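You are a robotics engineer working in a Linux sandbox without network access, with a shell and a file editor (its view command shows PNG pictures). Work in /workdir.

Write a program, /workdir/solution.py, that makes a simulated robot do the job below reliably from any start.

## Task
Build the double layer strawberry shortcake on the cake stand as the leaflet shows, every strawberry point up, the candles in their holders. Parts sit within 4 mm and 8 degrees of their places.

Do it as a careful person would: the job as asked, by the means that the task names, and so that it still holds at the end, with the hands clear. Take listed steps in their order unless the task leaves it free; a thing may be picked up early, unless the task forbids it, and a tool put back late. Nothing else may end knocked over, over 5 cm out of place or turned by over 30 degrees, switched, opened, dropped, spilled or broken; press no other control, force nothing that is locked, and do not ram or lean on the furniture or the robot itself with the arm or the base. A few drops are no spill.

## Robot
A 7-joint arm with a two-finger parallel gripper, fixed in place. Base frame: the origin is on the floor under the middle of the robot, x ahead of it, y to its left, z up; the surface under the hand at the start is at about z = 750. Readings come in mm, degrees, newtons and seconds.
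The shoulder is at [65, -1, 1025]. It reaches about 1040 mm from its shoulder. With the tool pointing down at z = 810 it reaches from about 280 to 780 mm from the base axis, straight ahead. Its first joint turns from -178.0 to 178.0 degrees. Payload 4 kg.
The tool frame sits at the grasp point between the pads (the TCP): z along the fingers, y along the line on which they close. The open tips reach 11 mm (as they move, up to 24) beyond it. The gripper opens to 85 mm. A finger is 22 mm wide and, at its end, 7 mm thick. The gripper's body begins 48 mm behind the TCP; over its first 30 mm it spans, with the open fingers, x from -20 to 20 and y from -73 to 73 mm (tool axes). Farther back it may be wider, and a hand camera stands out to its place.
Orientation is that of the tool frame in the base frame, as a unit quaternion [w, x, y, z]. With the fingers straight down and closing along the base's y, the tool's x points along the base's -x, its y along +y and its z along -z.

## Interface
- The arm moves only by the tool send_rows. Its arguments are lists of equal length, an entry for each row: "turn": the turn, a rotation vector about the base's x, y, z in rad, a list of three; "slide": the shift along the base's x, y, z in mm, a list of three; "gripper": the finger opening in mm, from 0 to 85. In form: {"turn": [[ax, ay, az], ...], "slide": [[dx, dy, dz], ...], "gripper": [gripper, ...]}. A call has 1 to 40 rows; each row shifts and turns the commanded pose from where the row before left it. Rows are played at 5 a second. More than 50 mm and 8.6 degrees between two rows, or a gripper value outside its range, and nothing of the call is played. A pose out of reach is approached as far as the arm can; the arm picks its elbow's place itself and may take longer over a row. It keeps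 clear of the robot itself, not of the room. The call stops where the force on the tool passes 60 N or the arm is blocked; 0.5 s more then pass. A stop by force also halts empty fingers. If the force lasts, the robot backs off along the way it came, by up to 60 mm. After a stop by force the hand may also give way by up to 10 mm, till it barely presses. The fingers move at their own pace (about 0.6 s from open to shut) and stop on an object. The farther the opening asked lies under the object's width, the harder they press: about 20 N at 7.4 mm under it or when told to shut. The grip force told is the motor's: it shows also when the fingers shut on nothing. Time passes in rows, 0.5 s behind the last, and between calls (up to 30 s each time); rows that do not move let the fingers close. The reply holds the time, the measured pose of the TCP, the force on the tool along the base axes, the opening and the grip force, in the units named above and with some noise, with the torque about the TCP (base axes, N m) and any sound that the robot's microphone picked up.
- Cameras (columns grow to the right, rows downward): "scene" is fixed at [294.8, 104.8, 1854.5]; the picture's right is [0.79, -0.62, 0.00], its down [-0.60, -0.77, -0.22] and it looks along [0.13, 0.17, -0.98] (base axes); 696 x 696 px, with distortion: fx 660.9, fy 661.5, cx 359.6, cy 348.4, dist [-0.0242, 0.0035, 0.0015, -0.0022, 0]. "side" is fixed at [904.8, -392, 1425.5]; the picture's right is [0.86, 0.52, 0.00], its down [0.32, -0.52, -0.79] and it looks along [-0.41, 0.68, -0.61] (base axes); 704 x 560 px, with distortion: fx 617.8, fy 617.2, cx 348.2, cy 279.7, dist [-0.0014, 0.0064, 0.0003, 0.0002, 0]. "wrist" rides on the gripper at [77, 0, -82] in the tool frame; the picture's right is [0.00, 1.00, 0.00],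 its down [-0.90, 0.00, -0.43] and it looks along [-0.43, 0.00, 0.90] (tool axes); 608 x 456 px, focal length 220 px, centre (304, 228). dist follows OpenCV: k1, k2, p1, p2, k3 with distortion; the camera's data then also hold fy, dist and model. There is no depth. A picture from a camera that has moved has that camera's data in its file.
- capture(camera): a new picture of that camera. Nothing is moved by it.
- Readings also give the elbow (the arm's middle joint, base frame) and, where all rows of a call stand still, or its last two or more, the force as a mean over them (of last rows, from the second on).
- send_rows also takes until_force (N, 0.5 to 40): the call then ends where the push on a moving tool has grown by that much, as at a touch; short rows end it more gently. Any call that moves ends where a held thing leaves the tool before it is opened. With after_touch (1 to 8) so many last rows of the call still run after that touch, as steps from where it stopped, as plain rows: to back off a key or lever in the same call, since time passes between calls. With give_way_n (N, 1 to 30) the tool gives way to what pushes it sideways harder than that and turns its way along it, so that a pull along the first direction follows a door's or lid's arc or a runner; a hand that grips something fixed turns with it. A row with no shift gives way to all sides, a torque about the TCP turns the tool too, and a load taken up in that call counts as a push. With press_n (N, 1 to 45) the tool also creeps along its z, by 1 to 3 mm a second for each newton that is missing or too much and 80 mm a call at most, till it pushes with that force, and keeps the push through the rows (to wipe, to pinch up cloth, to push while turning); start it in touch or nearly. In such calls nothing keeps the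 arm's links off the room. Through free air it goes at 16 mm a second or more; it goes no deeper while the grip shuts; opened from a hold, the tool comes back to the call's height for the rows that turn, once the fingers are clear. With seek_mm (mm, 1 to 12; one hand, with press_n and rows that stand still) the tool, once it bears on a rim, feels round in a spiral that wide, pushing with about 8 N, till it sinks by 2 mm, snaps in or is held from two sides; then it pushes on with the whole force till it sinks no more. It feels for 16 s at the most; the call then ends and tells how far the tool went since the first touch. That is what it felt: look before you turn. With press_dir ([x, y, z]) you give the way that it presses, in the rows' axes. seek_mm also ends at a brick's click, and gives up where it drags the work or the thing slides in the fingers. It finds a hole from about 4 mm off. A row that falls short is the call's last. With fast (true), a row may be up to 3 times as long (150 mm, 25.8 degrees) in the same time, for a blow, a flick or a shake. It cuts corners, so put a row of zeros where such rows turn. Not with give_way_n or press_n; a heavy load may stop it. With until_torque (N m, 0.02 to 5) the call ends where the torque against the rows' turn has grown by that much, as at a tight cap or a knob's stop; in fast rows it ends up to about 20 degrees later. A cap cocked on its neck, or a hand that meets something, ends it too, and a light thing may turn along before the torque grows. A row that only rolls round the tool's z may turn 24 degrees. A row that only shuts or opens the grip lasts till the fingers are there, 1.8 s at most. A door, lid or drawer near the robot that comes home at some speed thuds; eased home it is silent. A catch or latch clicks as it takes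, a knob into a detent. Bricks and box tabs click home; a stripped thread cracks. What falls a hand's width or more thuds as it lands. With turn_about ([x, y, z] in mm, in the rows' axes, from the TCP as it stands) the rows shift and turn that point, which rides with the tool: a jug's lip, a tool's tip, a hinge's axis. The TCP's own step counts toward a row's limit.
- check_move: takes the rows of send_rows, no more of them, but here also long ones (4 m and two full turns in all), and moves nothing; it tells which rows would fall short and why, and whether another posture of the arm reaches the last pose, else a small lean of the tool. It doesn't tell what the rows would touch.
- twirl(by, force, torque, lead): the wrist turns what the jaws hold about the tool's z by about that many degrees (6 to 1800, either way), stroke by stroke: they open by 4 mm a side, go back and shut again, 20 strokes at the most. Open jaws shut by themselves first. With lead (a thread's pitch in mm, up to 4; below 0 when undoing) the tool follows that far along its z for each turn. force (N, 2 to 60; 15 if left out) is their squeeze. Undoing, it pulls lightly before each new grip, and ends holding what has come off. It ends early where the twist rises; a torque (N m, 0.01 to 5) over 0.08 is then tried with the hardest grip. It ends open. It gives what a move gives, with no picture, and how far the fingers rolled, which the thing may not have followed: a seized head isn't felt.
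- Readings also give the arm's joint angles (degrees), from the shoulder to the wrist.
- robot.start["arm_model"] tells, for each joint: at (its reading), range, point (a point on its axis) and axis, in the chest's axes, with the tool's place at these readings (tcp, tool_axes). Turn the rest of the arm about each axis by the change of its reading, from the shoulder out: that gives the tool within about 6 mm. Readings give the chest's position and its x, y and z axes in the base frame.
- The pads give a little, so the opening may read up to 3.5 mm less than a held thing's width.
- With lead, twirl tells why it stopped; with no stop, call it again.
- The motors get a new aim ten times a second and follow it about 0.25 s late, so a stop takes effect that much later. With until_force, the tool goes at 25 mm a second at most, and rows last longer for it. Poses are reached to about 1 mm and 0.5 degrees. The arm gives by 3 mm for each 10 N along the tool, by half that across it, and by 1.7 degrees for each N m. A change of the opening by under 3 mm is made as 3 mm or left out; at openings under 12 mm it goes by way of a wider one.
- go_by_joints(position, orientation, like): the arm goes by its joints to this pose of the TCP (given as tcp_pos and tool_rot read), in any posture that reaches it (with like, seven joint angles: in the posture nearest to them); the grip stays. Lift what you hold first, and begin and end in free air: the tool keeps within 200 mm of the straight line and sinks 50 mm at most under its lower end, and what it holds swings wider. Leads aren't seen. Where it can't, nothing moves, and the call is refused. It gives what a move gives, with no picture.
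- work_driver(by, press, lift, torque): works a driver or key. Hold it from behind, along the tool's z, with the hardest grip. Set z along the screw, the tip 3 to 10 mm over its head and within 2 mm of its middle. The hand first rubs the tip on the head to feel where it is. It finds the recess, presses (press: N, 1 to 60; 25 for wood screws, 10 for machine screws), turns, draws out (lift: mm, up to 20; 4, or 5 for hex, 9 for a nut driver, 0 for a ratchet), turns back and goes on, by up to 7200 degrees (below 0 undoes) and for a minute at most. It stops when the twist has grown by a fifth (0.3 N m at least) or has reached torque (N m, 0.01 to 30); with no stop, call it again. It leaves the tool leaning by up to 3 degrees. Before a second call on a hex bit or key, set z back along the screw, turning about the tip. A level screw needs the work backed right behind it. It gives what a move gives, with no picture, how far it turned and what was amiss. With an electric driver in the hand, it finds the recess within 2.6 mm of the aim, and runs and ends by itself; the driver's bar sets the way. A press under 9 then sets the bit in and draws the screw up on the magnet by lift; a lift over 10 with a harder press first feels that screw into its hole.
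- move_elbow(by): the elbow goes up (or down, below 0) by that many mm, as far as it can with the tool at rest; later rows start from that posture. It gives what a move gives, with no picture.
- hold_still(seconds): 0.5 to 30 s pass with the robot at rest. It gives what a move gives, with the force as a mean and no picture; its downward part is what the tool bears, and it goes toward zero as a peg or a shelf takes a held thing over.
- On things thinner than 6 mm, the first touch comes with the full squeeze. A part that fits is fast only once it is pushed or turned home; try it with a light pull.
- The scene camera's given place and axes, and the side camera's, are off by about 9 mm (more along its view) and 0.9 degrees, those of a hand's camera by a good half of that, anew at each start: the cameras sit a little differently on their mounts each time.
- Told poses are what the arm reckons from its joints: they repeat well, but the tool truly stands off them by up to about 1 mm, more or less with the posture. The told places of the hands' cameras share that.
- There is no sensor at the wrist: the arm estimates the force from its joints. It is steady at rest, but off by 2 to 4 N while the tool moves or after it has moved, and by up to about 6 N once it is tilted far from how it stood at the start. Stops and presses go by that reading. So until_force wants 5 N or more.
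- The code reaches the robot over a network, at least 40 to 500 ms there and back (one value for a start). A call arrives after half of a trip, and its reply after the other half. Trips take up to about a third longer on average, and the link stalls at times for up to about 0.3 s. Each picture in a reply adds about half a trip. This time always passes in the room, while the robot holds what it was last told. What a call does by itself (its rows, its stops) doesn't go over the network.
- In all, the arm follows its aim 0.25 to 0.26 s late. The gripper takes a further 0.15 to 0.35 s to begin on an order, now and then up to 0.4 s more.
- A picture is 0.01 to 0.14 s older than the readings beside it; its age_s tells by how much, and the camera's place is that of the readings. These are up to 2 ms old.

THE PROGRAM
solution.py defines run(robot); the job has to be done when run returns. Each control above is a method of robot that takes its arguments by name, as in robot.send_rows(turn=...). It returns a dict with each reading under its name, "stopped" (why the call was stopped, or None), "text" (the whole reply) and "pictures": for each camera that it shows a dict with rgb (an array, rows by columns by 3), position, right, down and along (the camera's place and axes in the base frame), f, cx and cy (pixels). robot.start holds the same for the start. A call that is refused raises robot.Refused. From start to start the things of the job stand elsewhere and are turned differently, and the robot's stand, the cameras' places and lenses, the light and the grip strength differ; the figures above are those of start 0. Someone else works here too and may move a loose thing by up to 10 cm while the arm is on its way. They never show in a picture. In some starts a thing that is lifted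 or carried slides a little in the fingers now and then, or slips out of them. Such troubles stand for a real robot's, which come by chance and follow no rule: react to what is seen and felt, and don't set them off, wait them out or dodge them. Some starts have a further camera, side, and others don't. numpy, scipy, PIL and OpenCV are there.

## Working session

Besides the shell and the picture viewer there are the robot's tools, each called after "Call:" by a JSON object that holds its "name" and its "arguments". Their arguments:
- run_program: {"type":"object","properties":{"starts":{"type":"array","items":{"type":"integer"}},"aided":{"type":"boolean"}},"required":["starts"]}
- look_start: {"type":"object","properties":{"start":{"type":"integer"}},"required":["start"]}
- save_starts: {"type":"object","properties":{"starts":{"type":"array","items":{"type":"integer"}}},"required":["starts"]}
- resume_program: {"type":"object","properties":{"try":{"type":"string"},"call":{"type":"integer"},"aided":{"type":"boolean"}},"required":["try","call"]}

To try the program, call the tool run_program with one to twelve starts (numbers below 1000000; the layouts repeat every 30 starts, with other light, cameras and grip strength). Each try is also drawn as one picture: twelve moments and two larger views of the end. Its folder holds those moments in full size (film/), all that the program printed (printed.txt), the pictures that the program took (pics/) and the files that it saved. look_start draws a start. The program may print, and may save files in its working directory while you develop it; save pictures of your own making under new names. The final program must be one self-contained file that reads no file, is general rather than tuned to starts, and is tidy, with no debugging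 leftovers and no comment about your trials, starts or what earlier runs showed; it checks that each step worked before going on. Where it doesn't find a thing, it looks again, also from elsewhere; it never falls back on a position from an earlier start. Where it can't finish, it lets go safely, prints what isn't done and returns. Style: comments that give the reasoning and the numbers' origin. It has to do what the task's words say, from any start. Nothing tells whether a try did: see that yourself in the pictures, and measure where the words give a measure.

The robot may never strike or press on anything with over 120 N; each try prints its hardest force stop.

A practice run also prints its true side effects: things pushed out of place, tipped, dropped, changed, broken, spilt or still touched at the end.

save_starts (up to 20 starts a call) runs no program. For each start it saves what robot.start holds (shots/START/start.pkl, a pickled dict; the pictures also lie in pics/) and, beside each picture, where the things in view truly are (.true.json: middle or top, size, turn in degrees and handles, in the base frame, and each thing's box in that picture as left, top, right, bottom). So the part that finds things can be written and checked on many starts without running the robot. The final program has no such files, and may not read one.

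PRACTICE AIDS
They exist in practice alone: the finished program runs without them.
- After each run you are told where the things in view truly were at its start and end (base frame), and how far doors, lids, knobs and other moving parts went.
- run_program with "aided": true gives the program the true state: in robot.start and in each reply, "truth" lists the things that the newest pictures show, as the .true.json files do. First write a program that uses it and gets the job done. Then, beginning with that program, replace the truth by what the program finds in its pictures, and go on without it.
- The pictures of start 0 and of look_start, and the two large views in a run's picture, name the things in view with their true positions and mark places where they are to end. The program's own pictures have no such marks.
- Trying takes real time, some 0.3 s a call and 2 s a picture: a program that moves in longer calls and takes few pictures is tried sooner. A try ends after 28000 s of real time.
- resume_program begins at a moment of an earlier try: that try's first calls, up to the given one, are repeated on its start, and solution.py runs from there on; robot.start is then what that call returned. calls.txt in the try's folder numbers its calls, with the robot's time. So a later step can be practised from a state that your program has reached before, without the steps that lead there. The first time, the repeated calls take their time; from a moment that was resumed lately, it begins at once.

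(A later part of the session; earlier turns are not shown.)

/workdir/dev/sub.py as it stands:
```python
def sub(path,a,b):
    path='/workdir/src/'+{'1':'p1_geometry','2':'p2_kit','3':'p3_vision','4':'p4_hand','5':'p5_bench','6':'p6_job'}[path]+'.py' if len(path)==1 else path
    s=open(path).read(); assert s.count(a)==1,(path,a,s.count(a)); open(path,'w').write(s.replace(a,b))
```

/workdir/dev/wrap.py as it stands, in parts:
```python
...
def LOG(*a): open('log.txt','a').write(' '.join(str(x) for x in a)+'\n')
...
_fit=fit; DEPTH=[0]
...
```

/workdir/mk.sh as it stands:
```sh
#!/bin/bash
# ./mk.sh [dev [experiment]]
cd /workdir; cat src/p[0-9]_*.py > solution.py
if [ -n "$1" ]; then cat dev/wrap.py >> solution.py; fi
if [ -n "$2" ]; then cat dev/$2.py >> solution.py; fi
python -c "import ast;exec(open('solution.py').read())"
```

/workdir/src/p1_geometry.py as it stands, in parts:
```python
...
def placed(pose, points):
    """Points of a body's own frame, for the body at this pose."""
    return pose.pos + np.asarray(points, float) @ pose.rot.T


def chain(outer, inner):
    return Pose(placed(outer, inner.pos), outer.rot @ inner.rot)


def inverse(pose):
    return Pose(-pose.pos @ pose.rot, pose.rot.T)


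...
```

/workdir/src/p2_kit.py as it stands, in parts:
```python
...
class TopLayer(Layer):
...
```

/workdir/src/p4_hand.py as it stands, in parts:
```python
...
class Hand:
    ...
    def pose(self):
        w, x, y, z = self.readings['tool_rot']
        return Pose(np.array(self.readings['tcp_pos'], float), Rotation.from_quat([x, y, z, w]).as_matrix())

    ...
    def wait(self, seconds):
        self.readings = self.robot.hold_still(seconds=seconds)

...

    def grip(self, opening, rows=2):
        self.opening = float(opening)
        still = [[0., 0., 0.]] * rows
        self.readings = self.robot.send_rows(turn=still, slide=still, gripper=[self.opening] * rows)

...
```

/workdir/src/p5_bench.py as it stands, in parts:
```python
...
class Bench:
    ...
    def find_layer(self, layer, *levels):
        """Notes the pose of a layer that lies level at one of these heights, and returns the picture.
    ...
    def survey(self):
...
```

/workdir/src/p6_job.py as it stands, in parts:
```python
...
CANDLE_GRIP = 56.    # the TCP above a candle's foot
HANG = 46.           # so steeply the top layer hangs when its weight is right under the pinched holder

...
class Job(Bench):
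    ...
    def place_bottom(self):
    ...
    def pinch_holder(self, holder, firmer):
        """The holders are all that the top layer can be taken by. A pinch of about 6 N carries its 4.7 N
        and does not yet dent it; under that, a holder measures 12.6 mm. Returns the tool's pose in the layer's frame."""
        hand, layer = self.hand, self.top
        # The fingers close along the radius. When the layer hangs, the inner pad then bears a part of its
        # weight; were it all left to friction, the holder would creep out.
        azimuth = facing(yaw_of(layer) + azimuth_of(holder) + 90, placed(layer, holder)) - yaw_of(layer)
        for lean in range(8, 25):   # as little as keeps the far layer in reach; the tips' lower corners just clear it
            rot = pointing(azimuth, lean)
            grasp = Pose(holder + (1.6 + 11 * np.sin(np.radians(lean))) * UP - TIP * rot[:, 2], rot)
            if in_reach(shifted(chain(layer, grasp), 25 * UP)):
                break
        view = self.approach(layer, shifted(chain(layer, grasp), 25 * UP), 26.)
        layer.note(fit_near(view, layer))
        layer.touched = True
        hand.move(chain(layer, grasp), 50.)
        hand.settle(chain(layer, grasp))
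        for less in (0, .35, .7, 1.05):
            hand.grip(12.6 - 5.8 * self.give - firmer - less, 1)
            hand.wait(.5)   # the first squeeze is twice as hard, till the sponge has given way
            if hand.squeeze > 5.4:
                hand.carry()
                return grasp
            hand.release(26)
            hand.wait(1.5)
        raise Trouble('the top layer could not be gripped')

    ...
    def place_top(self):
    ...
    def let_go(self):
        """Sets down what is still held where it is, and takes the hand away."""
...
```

```bash
cd /workdir && cat dev/g19.py; echo ------; cat dev/g21.py; echo -----; cat dev/wrap.py; echo ----; for d in runs/092_*; do echo $d; grep -h trial $d/log.txt $d/printed.txt 2>/dev/null | sed 's/^.*trial/trial/' | awk '!s[$0]++'; done
```

```text
def experiment(robot):
    hand=Hand(robot); print(hand.width,hand.squeeze)
    for k in range(6): hand.wait(.5); print(hand.width,hand.squeeze)
------

def made(robot):
    job=Job(robot); job.mount=np.array(MOUNT); job.board=761.9; job.stand=standing([568.5,345.5,761.9]); job.heading=-45.; job.behind=flat(45); job.headway=30
    job.bottom.note(standing([385,566,827.9],-35)); job.bottom.touched=True; job.bottom.note(standing([568,345,824.1],-45))
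    job.top.note(standing([787,161,827.9],-35)); job.hand.opening=26.
    return job
def raw_strain(job,z):
    layer=job.top; view=job.find_layer(layer,z)
    spots = np.array([spot[:2] for spot, _ in layer.marks])
    seen = np.array([placed(chain(inverse(layer), _fit([view], parts, layer.pose, (0, 1))[0]), spot)[:2] for spot, parts in layer.marks])
    _, (wide, narrow), axes = np.linalg.svd(np.linalg.lstsq(spots, seen, rcond=None)[0])
    return round(100*(1-narrow/wide),1)
MOUNT=[-0.021, 3.564, 3.763, 0.304, -0.103, -0.0]
def experiment(robot):
    job=made(robot); hand=job.hand; pose=hand.pose; job.top.touched=True
    for order in (12.2,11.8,11.4,11.0,10.6):
        hand.grip(order,1); o=[f'{hand.width}/{hand.squeeze}']
        for k in range(7): hand.wait(.5); o.append(f'{hand.width}/{hand.squeeze}')
        hand.release(26); hand.wait(1.5); hand.move(backed(pose,30),60.)
        print(order,*o,'strain',raw_strain(job,827.9))
        job.travel(backed(pose,30),26.); hand.move(pose,50.); hand.settle(pose)
-----


# ---- development wrapper ----
import pickle, sys, traceback
np.set_printoptions(precision=1,suppress=True,linewidth=200)
def LOG(*a): open('log.txt','a').write(' '.join(str(x) for x in a)+'\n')
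def caller():
    f=sys._getframe(2)
    while f and (f.f_code.co_name in ('look','look_down','approach','follow','move','travel','rise','settle','grip','release','wait','mean_squeeze','w','<listcomp>','swing','lookouts','<lambda>','<genexpr>','wrapped') ): f=f.f_back
    return f.f_code.co_name
class Proxy:
    def __init__(s,robot): s.r=robot; s.start=robot.start; s.Refused=robot.Refused; s.n=0; s.state=robot.start; s.truth=robot.start.get('truth',[]); s.calls=0
    def capture(s,camera):
        r=s.r.capture(camera=camera); s.n+=1; s.calls+=1; pic=dict(r['pictures'][camera]); pic['rgb']=None; tag=caller(); s.truth=r.get('truth',[])
        pickle.dump(dict(pic=pic,truth=s.truth,mount=JOB.mount,board=JOB.board,state={k:v for k,v in s.state.items() if k not in('pictures','truth','arm_model')},png=cv2.imencode('.png',r['pictures'][camera]['rgb'])[1]),open(f'{s.n:03d}_{tag}.pkl','wb'))
        LOG(f"#{s.n} c{s.calls} t{s.state['time']:.0f} {tag}",s.state['tcp_pos'],f"w{s.state['width']}/{s.state['grip_force']}",'F',s.state['force'])
        return r
    def __getattr__(s,n):
        def call(**k):
            s.calls+=1; r=getattr(s.r,n)(**k)
            if 'tcp_pos' in r: s.state=r
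            if r.get('stopped'): LOG('  STOP',caller(),r['stopped'][:60],r['tcp_pos'],r['width'],r['grip_force'])
            elif n=='hold_still' or n=='send_rows' and not np.any(k['slide']): LOG('  grip',caller(),round(k.get('gripper',[-1])[0],1),f"-> {r['width']}/{r['grip_force']}",'Fz',r['force'][2])
            return r
        return call
_fit=fit; DEPTH=[0]
def fit(views,shape,pose,free,*a,**k):
    p,s=_fit(views,shape,pose,free,*a,**k); who=sys._getframe(1).f_code.co_name
    name={id(v):n for n,v in globals().items() if n in('STAND','BOTTOM','TOP','BERRY','CANDLE','CANDLE_END','CANDLE_TOP')}.get(id(shape),'BOTTOM' if len(shape)==9 else 'TOP')
    if who=='fit_layer': who='find_layer' if sys._getframe(3).f_code.co_name!='approach' else 'approach'
    if who not in ('calibrate','fit_layer') and not who.startswith('<'):
        key={'STAND':'stand','BOTTOM':'bottom','TOP':'top','BERRY':'straw'}.get(name,'?'); c=p.pos+p.rot[:,2]*{'STAND':15,'BOTTOM':-3.5,'TOP':-12,'BERRY':15}.get(name,0)
        T=[t for t in PROXY.truth if key in t['name']]; o=''
        if T:
            t=min(T,key=lambda t:np.linalg.norm(c-t['centre'])); o=f"| vs truth {c-t['centre']} tilt {t['tilt']}"+(f" yaw {t['yaw']}" if key in('top','bottom') else '')
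        LOG(f'    fit {who} {name}',p.pos,'moved',p.pos-pose.pos,f'yaw {yaw_of(p):.1f} tilt {tilt_of(p):.1f} share {s:.2f}',o)
    return p,s
_fl=fit_layer
def fit_layer(*a):
    r=_fl(*a); LOG(f'    lead {r[1]:.1f} off {apart(r[0].pos,a[1].pos):.1f}'); return r
_so=strain_of
def strain_of(*a):
    r=_so(*a); LOG(f'    strain {type(a[1]).__name__} {100*(3-np.trace(r)):.1f}'); return r
_init=Job.__init__
BOTTOM,TOP=BottomLayer.shape,TopLayer.shape
def init(self,robot):
    global JOB; JOB=self; _init(self,robot)
Job.__init__=init
def traced(name):
    f=getattr(Job,name)
    def wrapped(self,*a,**k):
        if name in SAVE: pickle.dump({k:(tuple(v) if isinstance(v,Pose) else [v.pos,v.rot,v.tin,v.touched,v.places,v.knobs,[p.cloud for p in v.shape]] if isinstance(v,Layer) else v) for k,v in vars(self).items() if k not in('robot','hand')}|{'opening':self.hand.opening},open(f'state_{PROXY.calls:03d}_{name}.pk','wb'))
        LOG('>',name,f"c{PROXY.calls} t{PROXY.state['time']:.0f}",*((a[0].rot@a[1],a[2]) if name=='nudge' else ()))
        try: r=f(self,*a,**k)
        except Trouble as e: LOG('  RAISE',name,repr(e)); raise
        if name=='nudge': r=a[0]
        if name in('nudge','inspect','feel_candle') and r is not None: LOG('  =',name,r.pos,f'yaw {yaw_of(r):.1f} axis',r.rot[:,2]*100,[(t['centre'],t['yaw'],t['tilt']) for t in PROXY.truth if np.linalg.norm(t['centre']-r.pos)<25])
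        if name=='place_berry': LOG('  = error',round(apart(r,placed(*a)),2))
        if name=='survey': LOG('  mount',self.mount,'board',round(self.board,1),'strength',0,len(self.loose['berry']),np.array(self.loose['candle']).tolist())
        return r
    setattr(Job,name,wrapped)
SAVE=('place_bottom','place_top','place_candle','fill')
for n in SAVE+('survey','place_berry','recover_berry','nudge','inspect','put_on_tin','feel_candle','pick_lying_candle','insert_candle','check_berries','pinch_holder','check_cake'):
    if hasattr(Job,n): traced(n)
def restore(job,path):
    d=pickle.load(open(path,'rb')); job.hand.opening=d.pop('opening')
    for k,v in d.items():
        if k in('top','bottom'): L=getattr(job,k); L.pos,L.rot,L.tin,L.touched=v[:4]; len(v)>4 and vars(L).update(places=v[4],knobs=v[5],shape=[Part(c,p.contrast) for c,p in zip(v[6],L.shape)])
        else: setattr(job,k,Pose(*v) if isinstance(v,tuple) else v)
_run=run
def run(robot):
    global PROXY; PROXY=Proxy(robot)
    try: (globals().get('experiment') or _run)(PROXY)
    except Exception: LOG(traceback.format_exc()); raise
----
runs/092_start193
trial give 0.242 21.3 9.5
trial base 0.3
trial  0.9 12.10 14.8/10.4 13.7/6.4 13.2/5.3 13.2/4.9 12.9/4.6 12.9/5.3 dt 1.4 strain 0.3
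trial  0.6 11.80 14.8/9.2 13.7/5.4 13.2/4.8 13.2/4.0 13.2/4.4 13.2/4.3 dt 1.4 strain 0.2
trial  0.3 11.50 14.8/10.5 13.7/6.3 13.2/5.0 13.2/4.9 12.9/4.9 12.9/4.8 dt 1.4 strain 0.4
trial  0.0 11.20 14.8/13.1 13.2/7.9 12.9/7.1 12.3/6.6 12.3/6.1 12.3/6.0 dt 1.4 strain 2.6
trial -0.3 10.90 14.3/10.0 13.2/6.6 12.9/5.9 12.9/4.9 12.9/5.2 12.9/5.0 dt 1.4 strain 2.7
trial -0.6 10.60 14.0/11.2 12.9/7.2 12.3/6.0 12.3/6.5 12.3/6.3 12.3/6.4 dt 1.4 strain 2.6
runs/092_start240
trial give 0.253 21.3 9.1
trial base 0.4
trial  0.9 12.03 14.4/11.1 13.1/6.1 13.1/5.1 12.7/5.6 12.7/5.6 12.7/4.6 dt 1.1 strain 0.3
trial  0.6 11.73 14.8/11.9 13.7/8.7 13.1/7.3 12.7/4.8 12.7/4.9 12.7/4.9 dt 1.1 strain 0.3
trial  0.3 11.43 14.8/11.3 13.1/7.8 12.7/6.5 12.7/5.9 12.7/7.0 12.7/6.2 dt 1.1 strain 0.4
trial  0.0 11.13 14.4/13.9 13.1/10.5 12.7/7.2 12.3/6.9 12.3/6.9 12.3/7.0 dt 1.1 strain 0.6
trial -0.3 10.83 14.4/15.8 12.7/10.6 12.3/7.1 12.3/7.0 12.3/6.8 12.3/6.9 dt 1.1 strain 0.4
trial -0.6 10.53 14.4/15.1 12.7/10.6 12.3/7.6 12.3/6.8 12.3/7.2 12.3/7.3 dt 1.1 strain 1.0
runs/092_start241
trial give 0.232 21.2 9.5
trial base 0.3
trial  0.9 12.16 14.8/10.8 13.7/7.3 13.3/6.2 12.7/5.2 12.7/5.1 12.7/4.9 dt 1.1 strain 0.4
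trial  0.6 11.86 14.8/10.5 13.7/6.5 13.3/5.1 12.7/5.2 12.7/5.3 12.7/4.9 dt 1.1 strain 0.3
trial  0.3 11.56 14.4/10.5 13.7/7.0 13.3/6.1 12.7/6.0 12.7/5.0 12.7/5.3 dt 1.1 strain 0.4
trial  0.0 11.26 14.4/12.4 13.3/8.6 12.7/7.4 12.7/6.6 12.7/7.1 12.7/6.9 dt 1.1 strain 0.5
trial -0.3 10.96 14.4/12.5 12.7/8.9 12.7/7.9 12.7/7.5 12.3/7.2 12.3/7.3 dt 1.1 strain 0.5
trial -0.6 10.66 14.0/12.9 12.7/8.4 12.7/7.3 12.3/7.5 12.3/7.8 12.3/7.5 dt 1.1 strain 0.4
runs/092_start242
trial give 0.322 21.8 8.7
trial base 0.5
trial  0.9 11.63 14.8/7.1 14.1/5.3 13.7/4.2 13.7/4.0 13.7/3.7 13.3/4.0 dt 1.1 strain 0.7
trial  0.6 11.33 14.8/8.5 14.1/6.7 13.7/5.3 13.3/4.8 13.3/4.3 13.3/4.5 dt 1.1 strain 0.6
trial  0.3 11.03 14.4/9.9 13.7/7.5 13.3/6.5 12.9/5.6 12.9/5.3 12.9/6.1 dt 1.1 strain 0.8
trial  0.0 10.73 14.8/10.3 13.7/7.6 13.3/6.4 12.9/5.7 12.9/5.8 12.9/5.4 dt 1.1 strain 0.7
trial -0.3 10.43 14.8/10.3 13.7/7.9 13.3/6.6 12.9/5.3 12.9/6.1 12.9/6.0 dt 1.1 strain 0.6
trial -0.6 10.13 14.4/12.3 13.3/8.6 12.9/8.3 12.6/8.0 12.6/8.1 12.6/7.8 dt 1.1 strain 0.8
runs/092_start243
trial give 0.341 22.0 8.8
trial base 0.7
trial  0.9 11.52 14.8/9.4 13.6/6.6 13.2/5.8 12.8/4.4 13.2/4.3 13.2/4.0 dt 1.2 strain 0.7
trial  0.6 11.22 14.8/9.1 13.6/7.5 13.2/5.5 12.8/5.3 12.8/5.2 12.8/4.9 dt 1.3 strain 0.7
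trial  0.3 10.92 14.8/9.6 13.6/7.2 13.2/5.5 12.8/6.2 12.8/5.0 12.8/5.2 dt 1.3 strain 0.7
trial  0.0 10.62 14.8/12.2 13.2/8.7 12.8/7.2 12.8/7.1 12.8/6.6 12.8/7.0 dt 1.2 strain 0.8
trial -0.3 10.32 14.4/11.9 13.2/9.3 12.4/7.2 12.4/7.5 12.4/7.2 12.4/7.5 dt 1.2 strain 1.2
trial -0.6 10.02 13.6/10.3 12.8/8.1 12.4/6.9 12.4/7.8 12.4/7.2 12.4/7.1 dt 1.2 strain 1.5
runs/092_start244
trial give 0.239 21.2 9.2
trial base 0.5
trial  0.9 12.11 14.4/10.9 13.2/7.0 13.2/4.7 13.2/4.1 13.2/4.3 13.2/4.7 dt 1.3 strain 0.5
trial  0.6 11.81 14.8/13.1 13.2/7.1 12.8/6.6 12.8/5.0 12.8/4.7 12.8/4.7 dt 1.3 strain 0.4
trial  0.3 11.51 14.4/15.2 12.8/7.1 12.8/5.8 12.8/5.8 12.8/6.0 12.8/6.0 dt 1.3 strain 0.4
trial  0.0 11.21 14.0/13.4 12.8/7.8 12.8/7.5 12.4/6.7 12.4/7.2 12.4/6.5 dt 1.3 strain 1.2
trial -0.3 10.91 14.0/14.8 12.4/8.0 12.4/7.6 12.4/7.0 12.4/7.1 12.4/6.5 dt 1.3 strain 2.3
trial -0.6 10.61 14.0/15.1 12.4/8.4 12.4/7.9 12.0/7.3 12.0/7.6 12.0/7.8 dt 1.3 strain 3.8
runs/092_start245
trial give 0.17 20.3 8.2
trial base 0.2
trial  0.9 12.51 13.1/7.2 13.1/2.9 13.1/3.5 13.1/4.4 13.1/3.3 13.1/3.4 dt 1.1 strain 0.5
trial  0.6 12.21 14.4/14.1 13.1/8.1 13.1/3.3 13.1/4.0 13.1/4.6 13.1/4.5 dt 1.1 strain 0.4
trial  0.3 11.91 14.4/14.4 12.7/9.5 12.7/5.6 12.7/5.4 12.7/5.3 12.7/6.2 dt 1.1 strain 0.4
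trial  0.0 11.61 14.4/15.3 12.7/10.0 12.3/6.0 12.3/6.3 12.7/5.7 12.7/6.3 dt 1.1 strain 0.7
trial -0.3 11.31 14.4/19.2 12.3/9.2 12.3/9.1 12.3/7.9 12.3/6.8 12.3/7.3 dt 1.1 strain 0.9
trial -0.6 11.01 12.3/11.3 12.3/7.1 12.3/6.8 12.3/6.1 12.3/7.3 12.3/6.5 dt 1.1 strain 1.2
runs/092_start246
trial give 0.237 21.2 9.3
trial base 0.3
trial  0.9 12.13 14.7/8.4 14.0/5.5 13.6/4.5 13.6/3.9 13.1/3.8 13.1/3.7 dt 1.4 strain 0.2
trial  0.6 11.83 14.7/11.1 13.1/7.1 13.1/5.1 12.9/4.8 12.9/4.6 12.9/5.6 dt 1.4 strain 0.1
trial  0.3 11.53 14.7/10.3 13.6/6.2 13.1/5.7 13.1/4.0 13.1/5.0 13.1/4.9 dt 1.4 strain 0.3
trial  0.0 11.23 14.5/11.0 13.1/7.1 12.9/6.3 12.9/5.5 12.9/5.5 12.9/5.7 dt 1.4 strain 0.1
trial -0.3 10.93 14.5/11.3 13.1/7.9 12.9/6.1 12.9/5.5 12.9/5.9 12.9/5.8 dt 1.4 strain 1.1
trial -0.6 10.63 14.0/11.4 12.9/7.5 12.4/6.0 12.4/6.0 12.4/6.3 12.4/6.5 dt 1.4 strain 2.3
runs/092_start253
trial give 0.171 20.4 8.2
trial base 0.7
trial  0.9 12.51 15.0/9.0 13.9/6.0 13.6/4.6 13.6/4.8 13.6/3.7 13.3/4.1 dt 1.1 strain 0.7
trial  0.6 12.21 14.3/12.6 13.3/8.0 12.9/16.4 13.3/3.4 13.3/4.0 13.3/3.5 dt 1.1 strain 0.9
trial  0.3 11.91 14.3/11.8 13.3/7.7 12.9/6.6 12.9/6.2 12.9/5.8 12.9/5.9 dt 1.1 strain 1.0
trial  0.0 11.61 14.3/12.0 13.3/7.5 12.9/6.0 12.9/6.0 12.9/5.5 12.9/5.9 dt 1.1 strain 1.0
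trial -0.3 11.31 14.3/16.0 12.9/10.0 12.2/5.9 12.2/5.6 12.2/6.6 12.2/6.2 dt 1.1 strain 2.4
trial -0.6 11.01 13.9/14.9 12.2/9.2 12.2/6.2 12.2/6.1 12.2/6.4 12.2/6.1 dt 1.1 strain 2.9
runs/092_start26
trial give 0.176 20.8 10.2
trial base 0.4
trial  0.9 12.48 14.8/9.4 13.6/5.7 13.6/4.2 13.2/3.8 13.2/4.2 13.2/3.7 dt 1.2 strain 0.3
trial  0.6 12.18 14.8/10.4 13.6/6.3 13.2/4.8 13.2/4.6 13.2/4.8 13.2/4.6 dt 1.2 strain 0.4
trial  0.3 11.88 14.4/12.0 13.2/6.6 12.8/5.2 12.8/5.5 12.8/5.4 12.8/5.0 dt 1.2 strain 0.5
trial  0.0 11.58 14.4/12.7 13.2/6.9 12.8/6.0 12.8/5.6 12.8/5.8 12.8/5.4 dt 1.2 strain 0.5
trial -0.3 11.28 14.4/12.9 13.2/7.2 12.8/6.7 12.8/6.0 12.8/5.6 12.8/5.9 dt 1.2 strain 1.1
trial -0.6 10.98 14.0/13.7 12.8/8.0 12.4/6.6 12.4/6.6 12.4/6.5 12.4/6.2 dt 1.2 strain 2.5
runs/092_start43
trial give 0.192 20.5 7.8
trial base 0.3
trial  0.9 12.38 14.4/11.4 13.3/7.7 13.3/3.3 13.3/3.5 13.3/4.4 13.3/3.9 dt 1.3 strain 0.4
trial  0.6 12.08 14.4/15.2 12.9/7.1 12.9/3.9 13.3/3.9 13.3/3.7 13.3/4.0 dt 1.3 strain 0.5
trial  0.3 11.78 14.4/15.0 12.9/5.5 12.9/4.9 12.9/5.4 12.9/5.4 12.9/5.2 dt 1.3 strain 0.5
trial  0.0 11.48 14.4/15.9 12.9/9.2 12.5/5.5 12.5/6.5 12.5/6.7 12.5/6.7 dt 1.3 strain 2.9
trial -0.3 11.18 13.7/14.6 12.5/9.6 12.5/6.1 12.5/6.3 12.5/6.6 12.5/6.0 dt 1.3 strain 3.4
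trial -0.6 10.88 13.7/15.8 12.2/10.8 12.2/5.7 12.2/5.6 12.2/6.3 12.2/5.5 dt 1.3 strain 5.9
runs/092_start56
trial give 0.173 20.8 10.4
trial base 0.2
trial  0.9 12.50 14.8/10.8 13.5/7.1 13.2/5.6 13.5/3.9 13.5/4.1 13.5/4.1 dt 1.2 strain 0.3
trial  0.6 12.20 14.8/10.8 13.5/7.7 13.2/6.5 13.2/6.2 13.2/5.7 13.2/6.0 dt 1.2 strain 0.4
trial  0.3 11.90 14.5/12.8 13.2/5.3 13.2/4.6 13.2/4.6 13.2/4.9 13.2/5.0 dt 1.2 strain 0.4
trial  0.0 11.60 14.8/13.6 13.2/9.7 12.8/7.6 12.5/5.1 12.5/5.7 12.5/5.4 dt 1.1 strain 2.5
trial -0.3 11.30 13.5/12.3 12.5/7.5 12.5/6.5 12.5/6.4 12.5/6.6 12.5/6.4 dt 1.2 strain 2.9
trial -0.6 11.00 14.0/15.3 12.5/9.9 12.5/5.9 12.5/5.8 12.5/6.3 12.5/6.1 dt 1.2 strain 3.7
```

```bash
cd /workdir && cp -r src old/src_v10 && grep -n "give" src/*.py && cat > /tmp/e1.py <<'EOF'
exec(open('dev/sub.py').read())
sub('6','''        for less in (0, .35, .7, 1.05):
            hand.grip(12.6 - 5.8 * self.give - firmer - less, 1)
            hand.wait(.5)   # the first squeeze is twice as hard, till the sponge has given way
            if hand.squeeze > 5.4:
''','''        for opening in np.arange(12.2, 9.5, -.25):   # each from a wider one, as the fingers make no small steps
            hand.grip(opening, 1)
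            hand.wait(2.5)   # the first squeeze is twice as hard, till the sponge has given way
            if hand.steady_squeeze(5) > PINCH + firmer:
''')
sub('6','''HANG = 46. ''','''PINCH = 4.5\nHANG = 46. ''')
sub('4','''    def grip(self, opening, rows=2):''','''    def steady_squeeze(self, count):
        forces = [self.squeeze]
        while len(forces) < count:
            self.wait(.5)
            forces.append(self.squeeze)
        return np.median(forces)

    def grip(self, opening, rows=2):''')
EOF
python /tmp/e1.py && cat > dev/g23.py <<'EOF'

def raw_strain(job,z):
    layer=job.top; view=job.find_layer(layer,z)
    spots = np.array([spot[:2] for spot, _ in TopLayer.marks])
    seen = np.array([placed(chain(inverse(layer), _fit([view], parts, layer.pose, (0, 1))[0]), spot)[:2] for spot, parts in TopLayer.marks])
    _, (wide, narrow), axes = np.linalg.svd(np.linalg.lstsq(spots, seen, rcond=None)[0])
    return round(100*(1-narrow/wide),1)
_ss=Hand.steady_squeeze
def ss(self,n):
    r=_ss(self,n); LOG(f'trial order {self.opening:.2f} width {self.width} force {r}'); return r
Hand.steady_squeeze=ss
_rel=Hand.release
def rel(self,o):
    if sys._getframe(1).f_code.co_name=='carry_top': LOG('trial end',self.width,self.squeeze,'held' if self.confirm else 'DROPPED',self.pose.pos)
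    _rel(self,o)
Hand.release=rel
def experiment(robot):
    job=Job(robot); job.survey(); job.place_bottom(); LOG('trial give',job.give)
    job.place_top()
    LOG('trial strain',raw_strain(job,job.top.pos[2]))
    job.let_go()
EOF
./mk.sh dev g23; grep -n "marks" src/*.py
```

```text
src/p5_bench.py:5:TABLE = 750.     # as the task gives it, roughly; only the first looks rest on it
src/p5_bench.py:24:        self.give = .25          # mm by which the fingers stay behind their order, for each N that they press
src/p5_bench.py:155:        """The told camera pose is off by several mm, more than a ring or a holder forgives. The
src/p5_bench.py:156:        berries beside each layer serve as targets; pictures of them are added to the given ones."""
src/p6_job.py:72:        # Finger, arm and cream give by 2.4 mm together before the layer starts to slide.
src/p6_job.py:105:        # The peak gives slowly, so the fingers first just touch it. The second opening gives 6 to 9 N, which
src/p6_job.py:110:            self.give = np.clip((hand.width - hand.opening) / hand.squeeze, .17, .5)
src/p6_job.py:157:            hand.grip(12.6 - 5.8 * self.give - firmer - less, 1)
src/p6_job.py:158:            hand.wait(.5)   # the first squeeze is twice as hard, till the sponge has given way
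src/p6_job.py:224:        so its very width gives about 1 N, ten times its weight. Told 1 mm less at once, they now and
src/p6_job.py:476:        foot gives the height, and then the picture gives the rest. Returns its pose in the tool frame."""
src/p2_kit.py:82:    marks = list(zip(PEAKS, PEAK_PARTS))   # these show how far it is squashed
src/p2_kit.py:92:    marks = list(zip(RINGS, RING_PARTS))
src/p3_vision.py:156:    """A pinch can leave the whole sponge a few percent narrower, which takes its marks out of their
src/p3_vision.py:158:    spots = np.array([spot[:2] for spot, _ in layer.marks])
src/p3_vision.py:159:    seen = np.array([placed(chain(inverse(layer), fit([view], parts, layer.pose, (0, 1))[0]), spot)[:2] for spot, parts in layer.marks])
```

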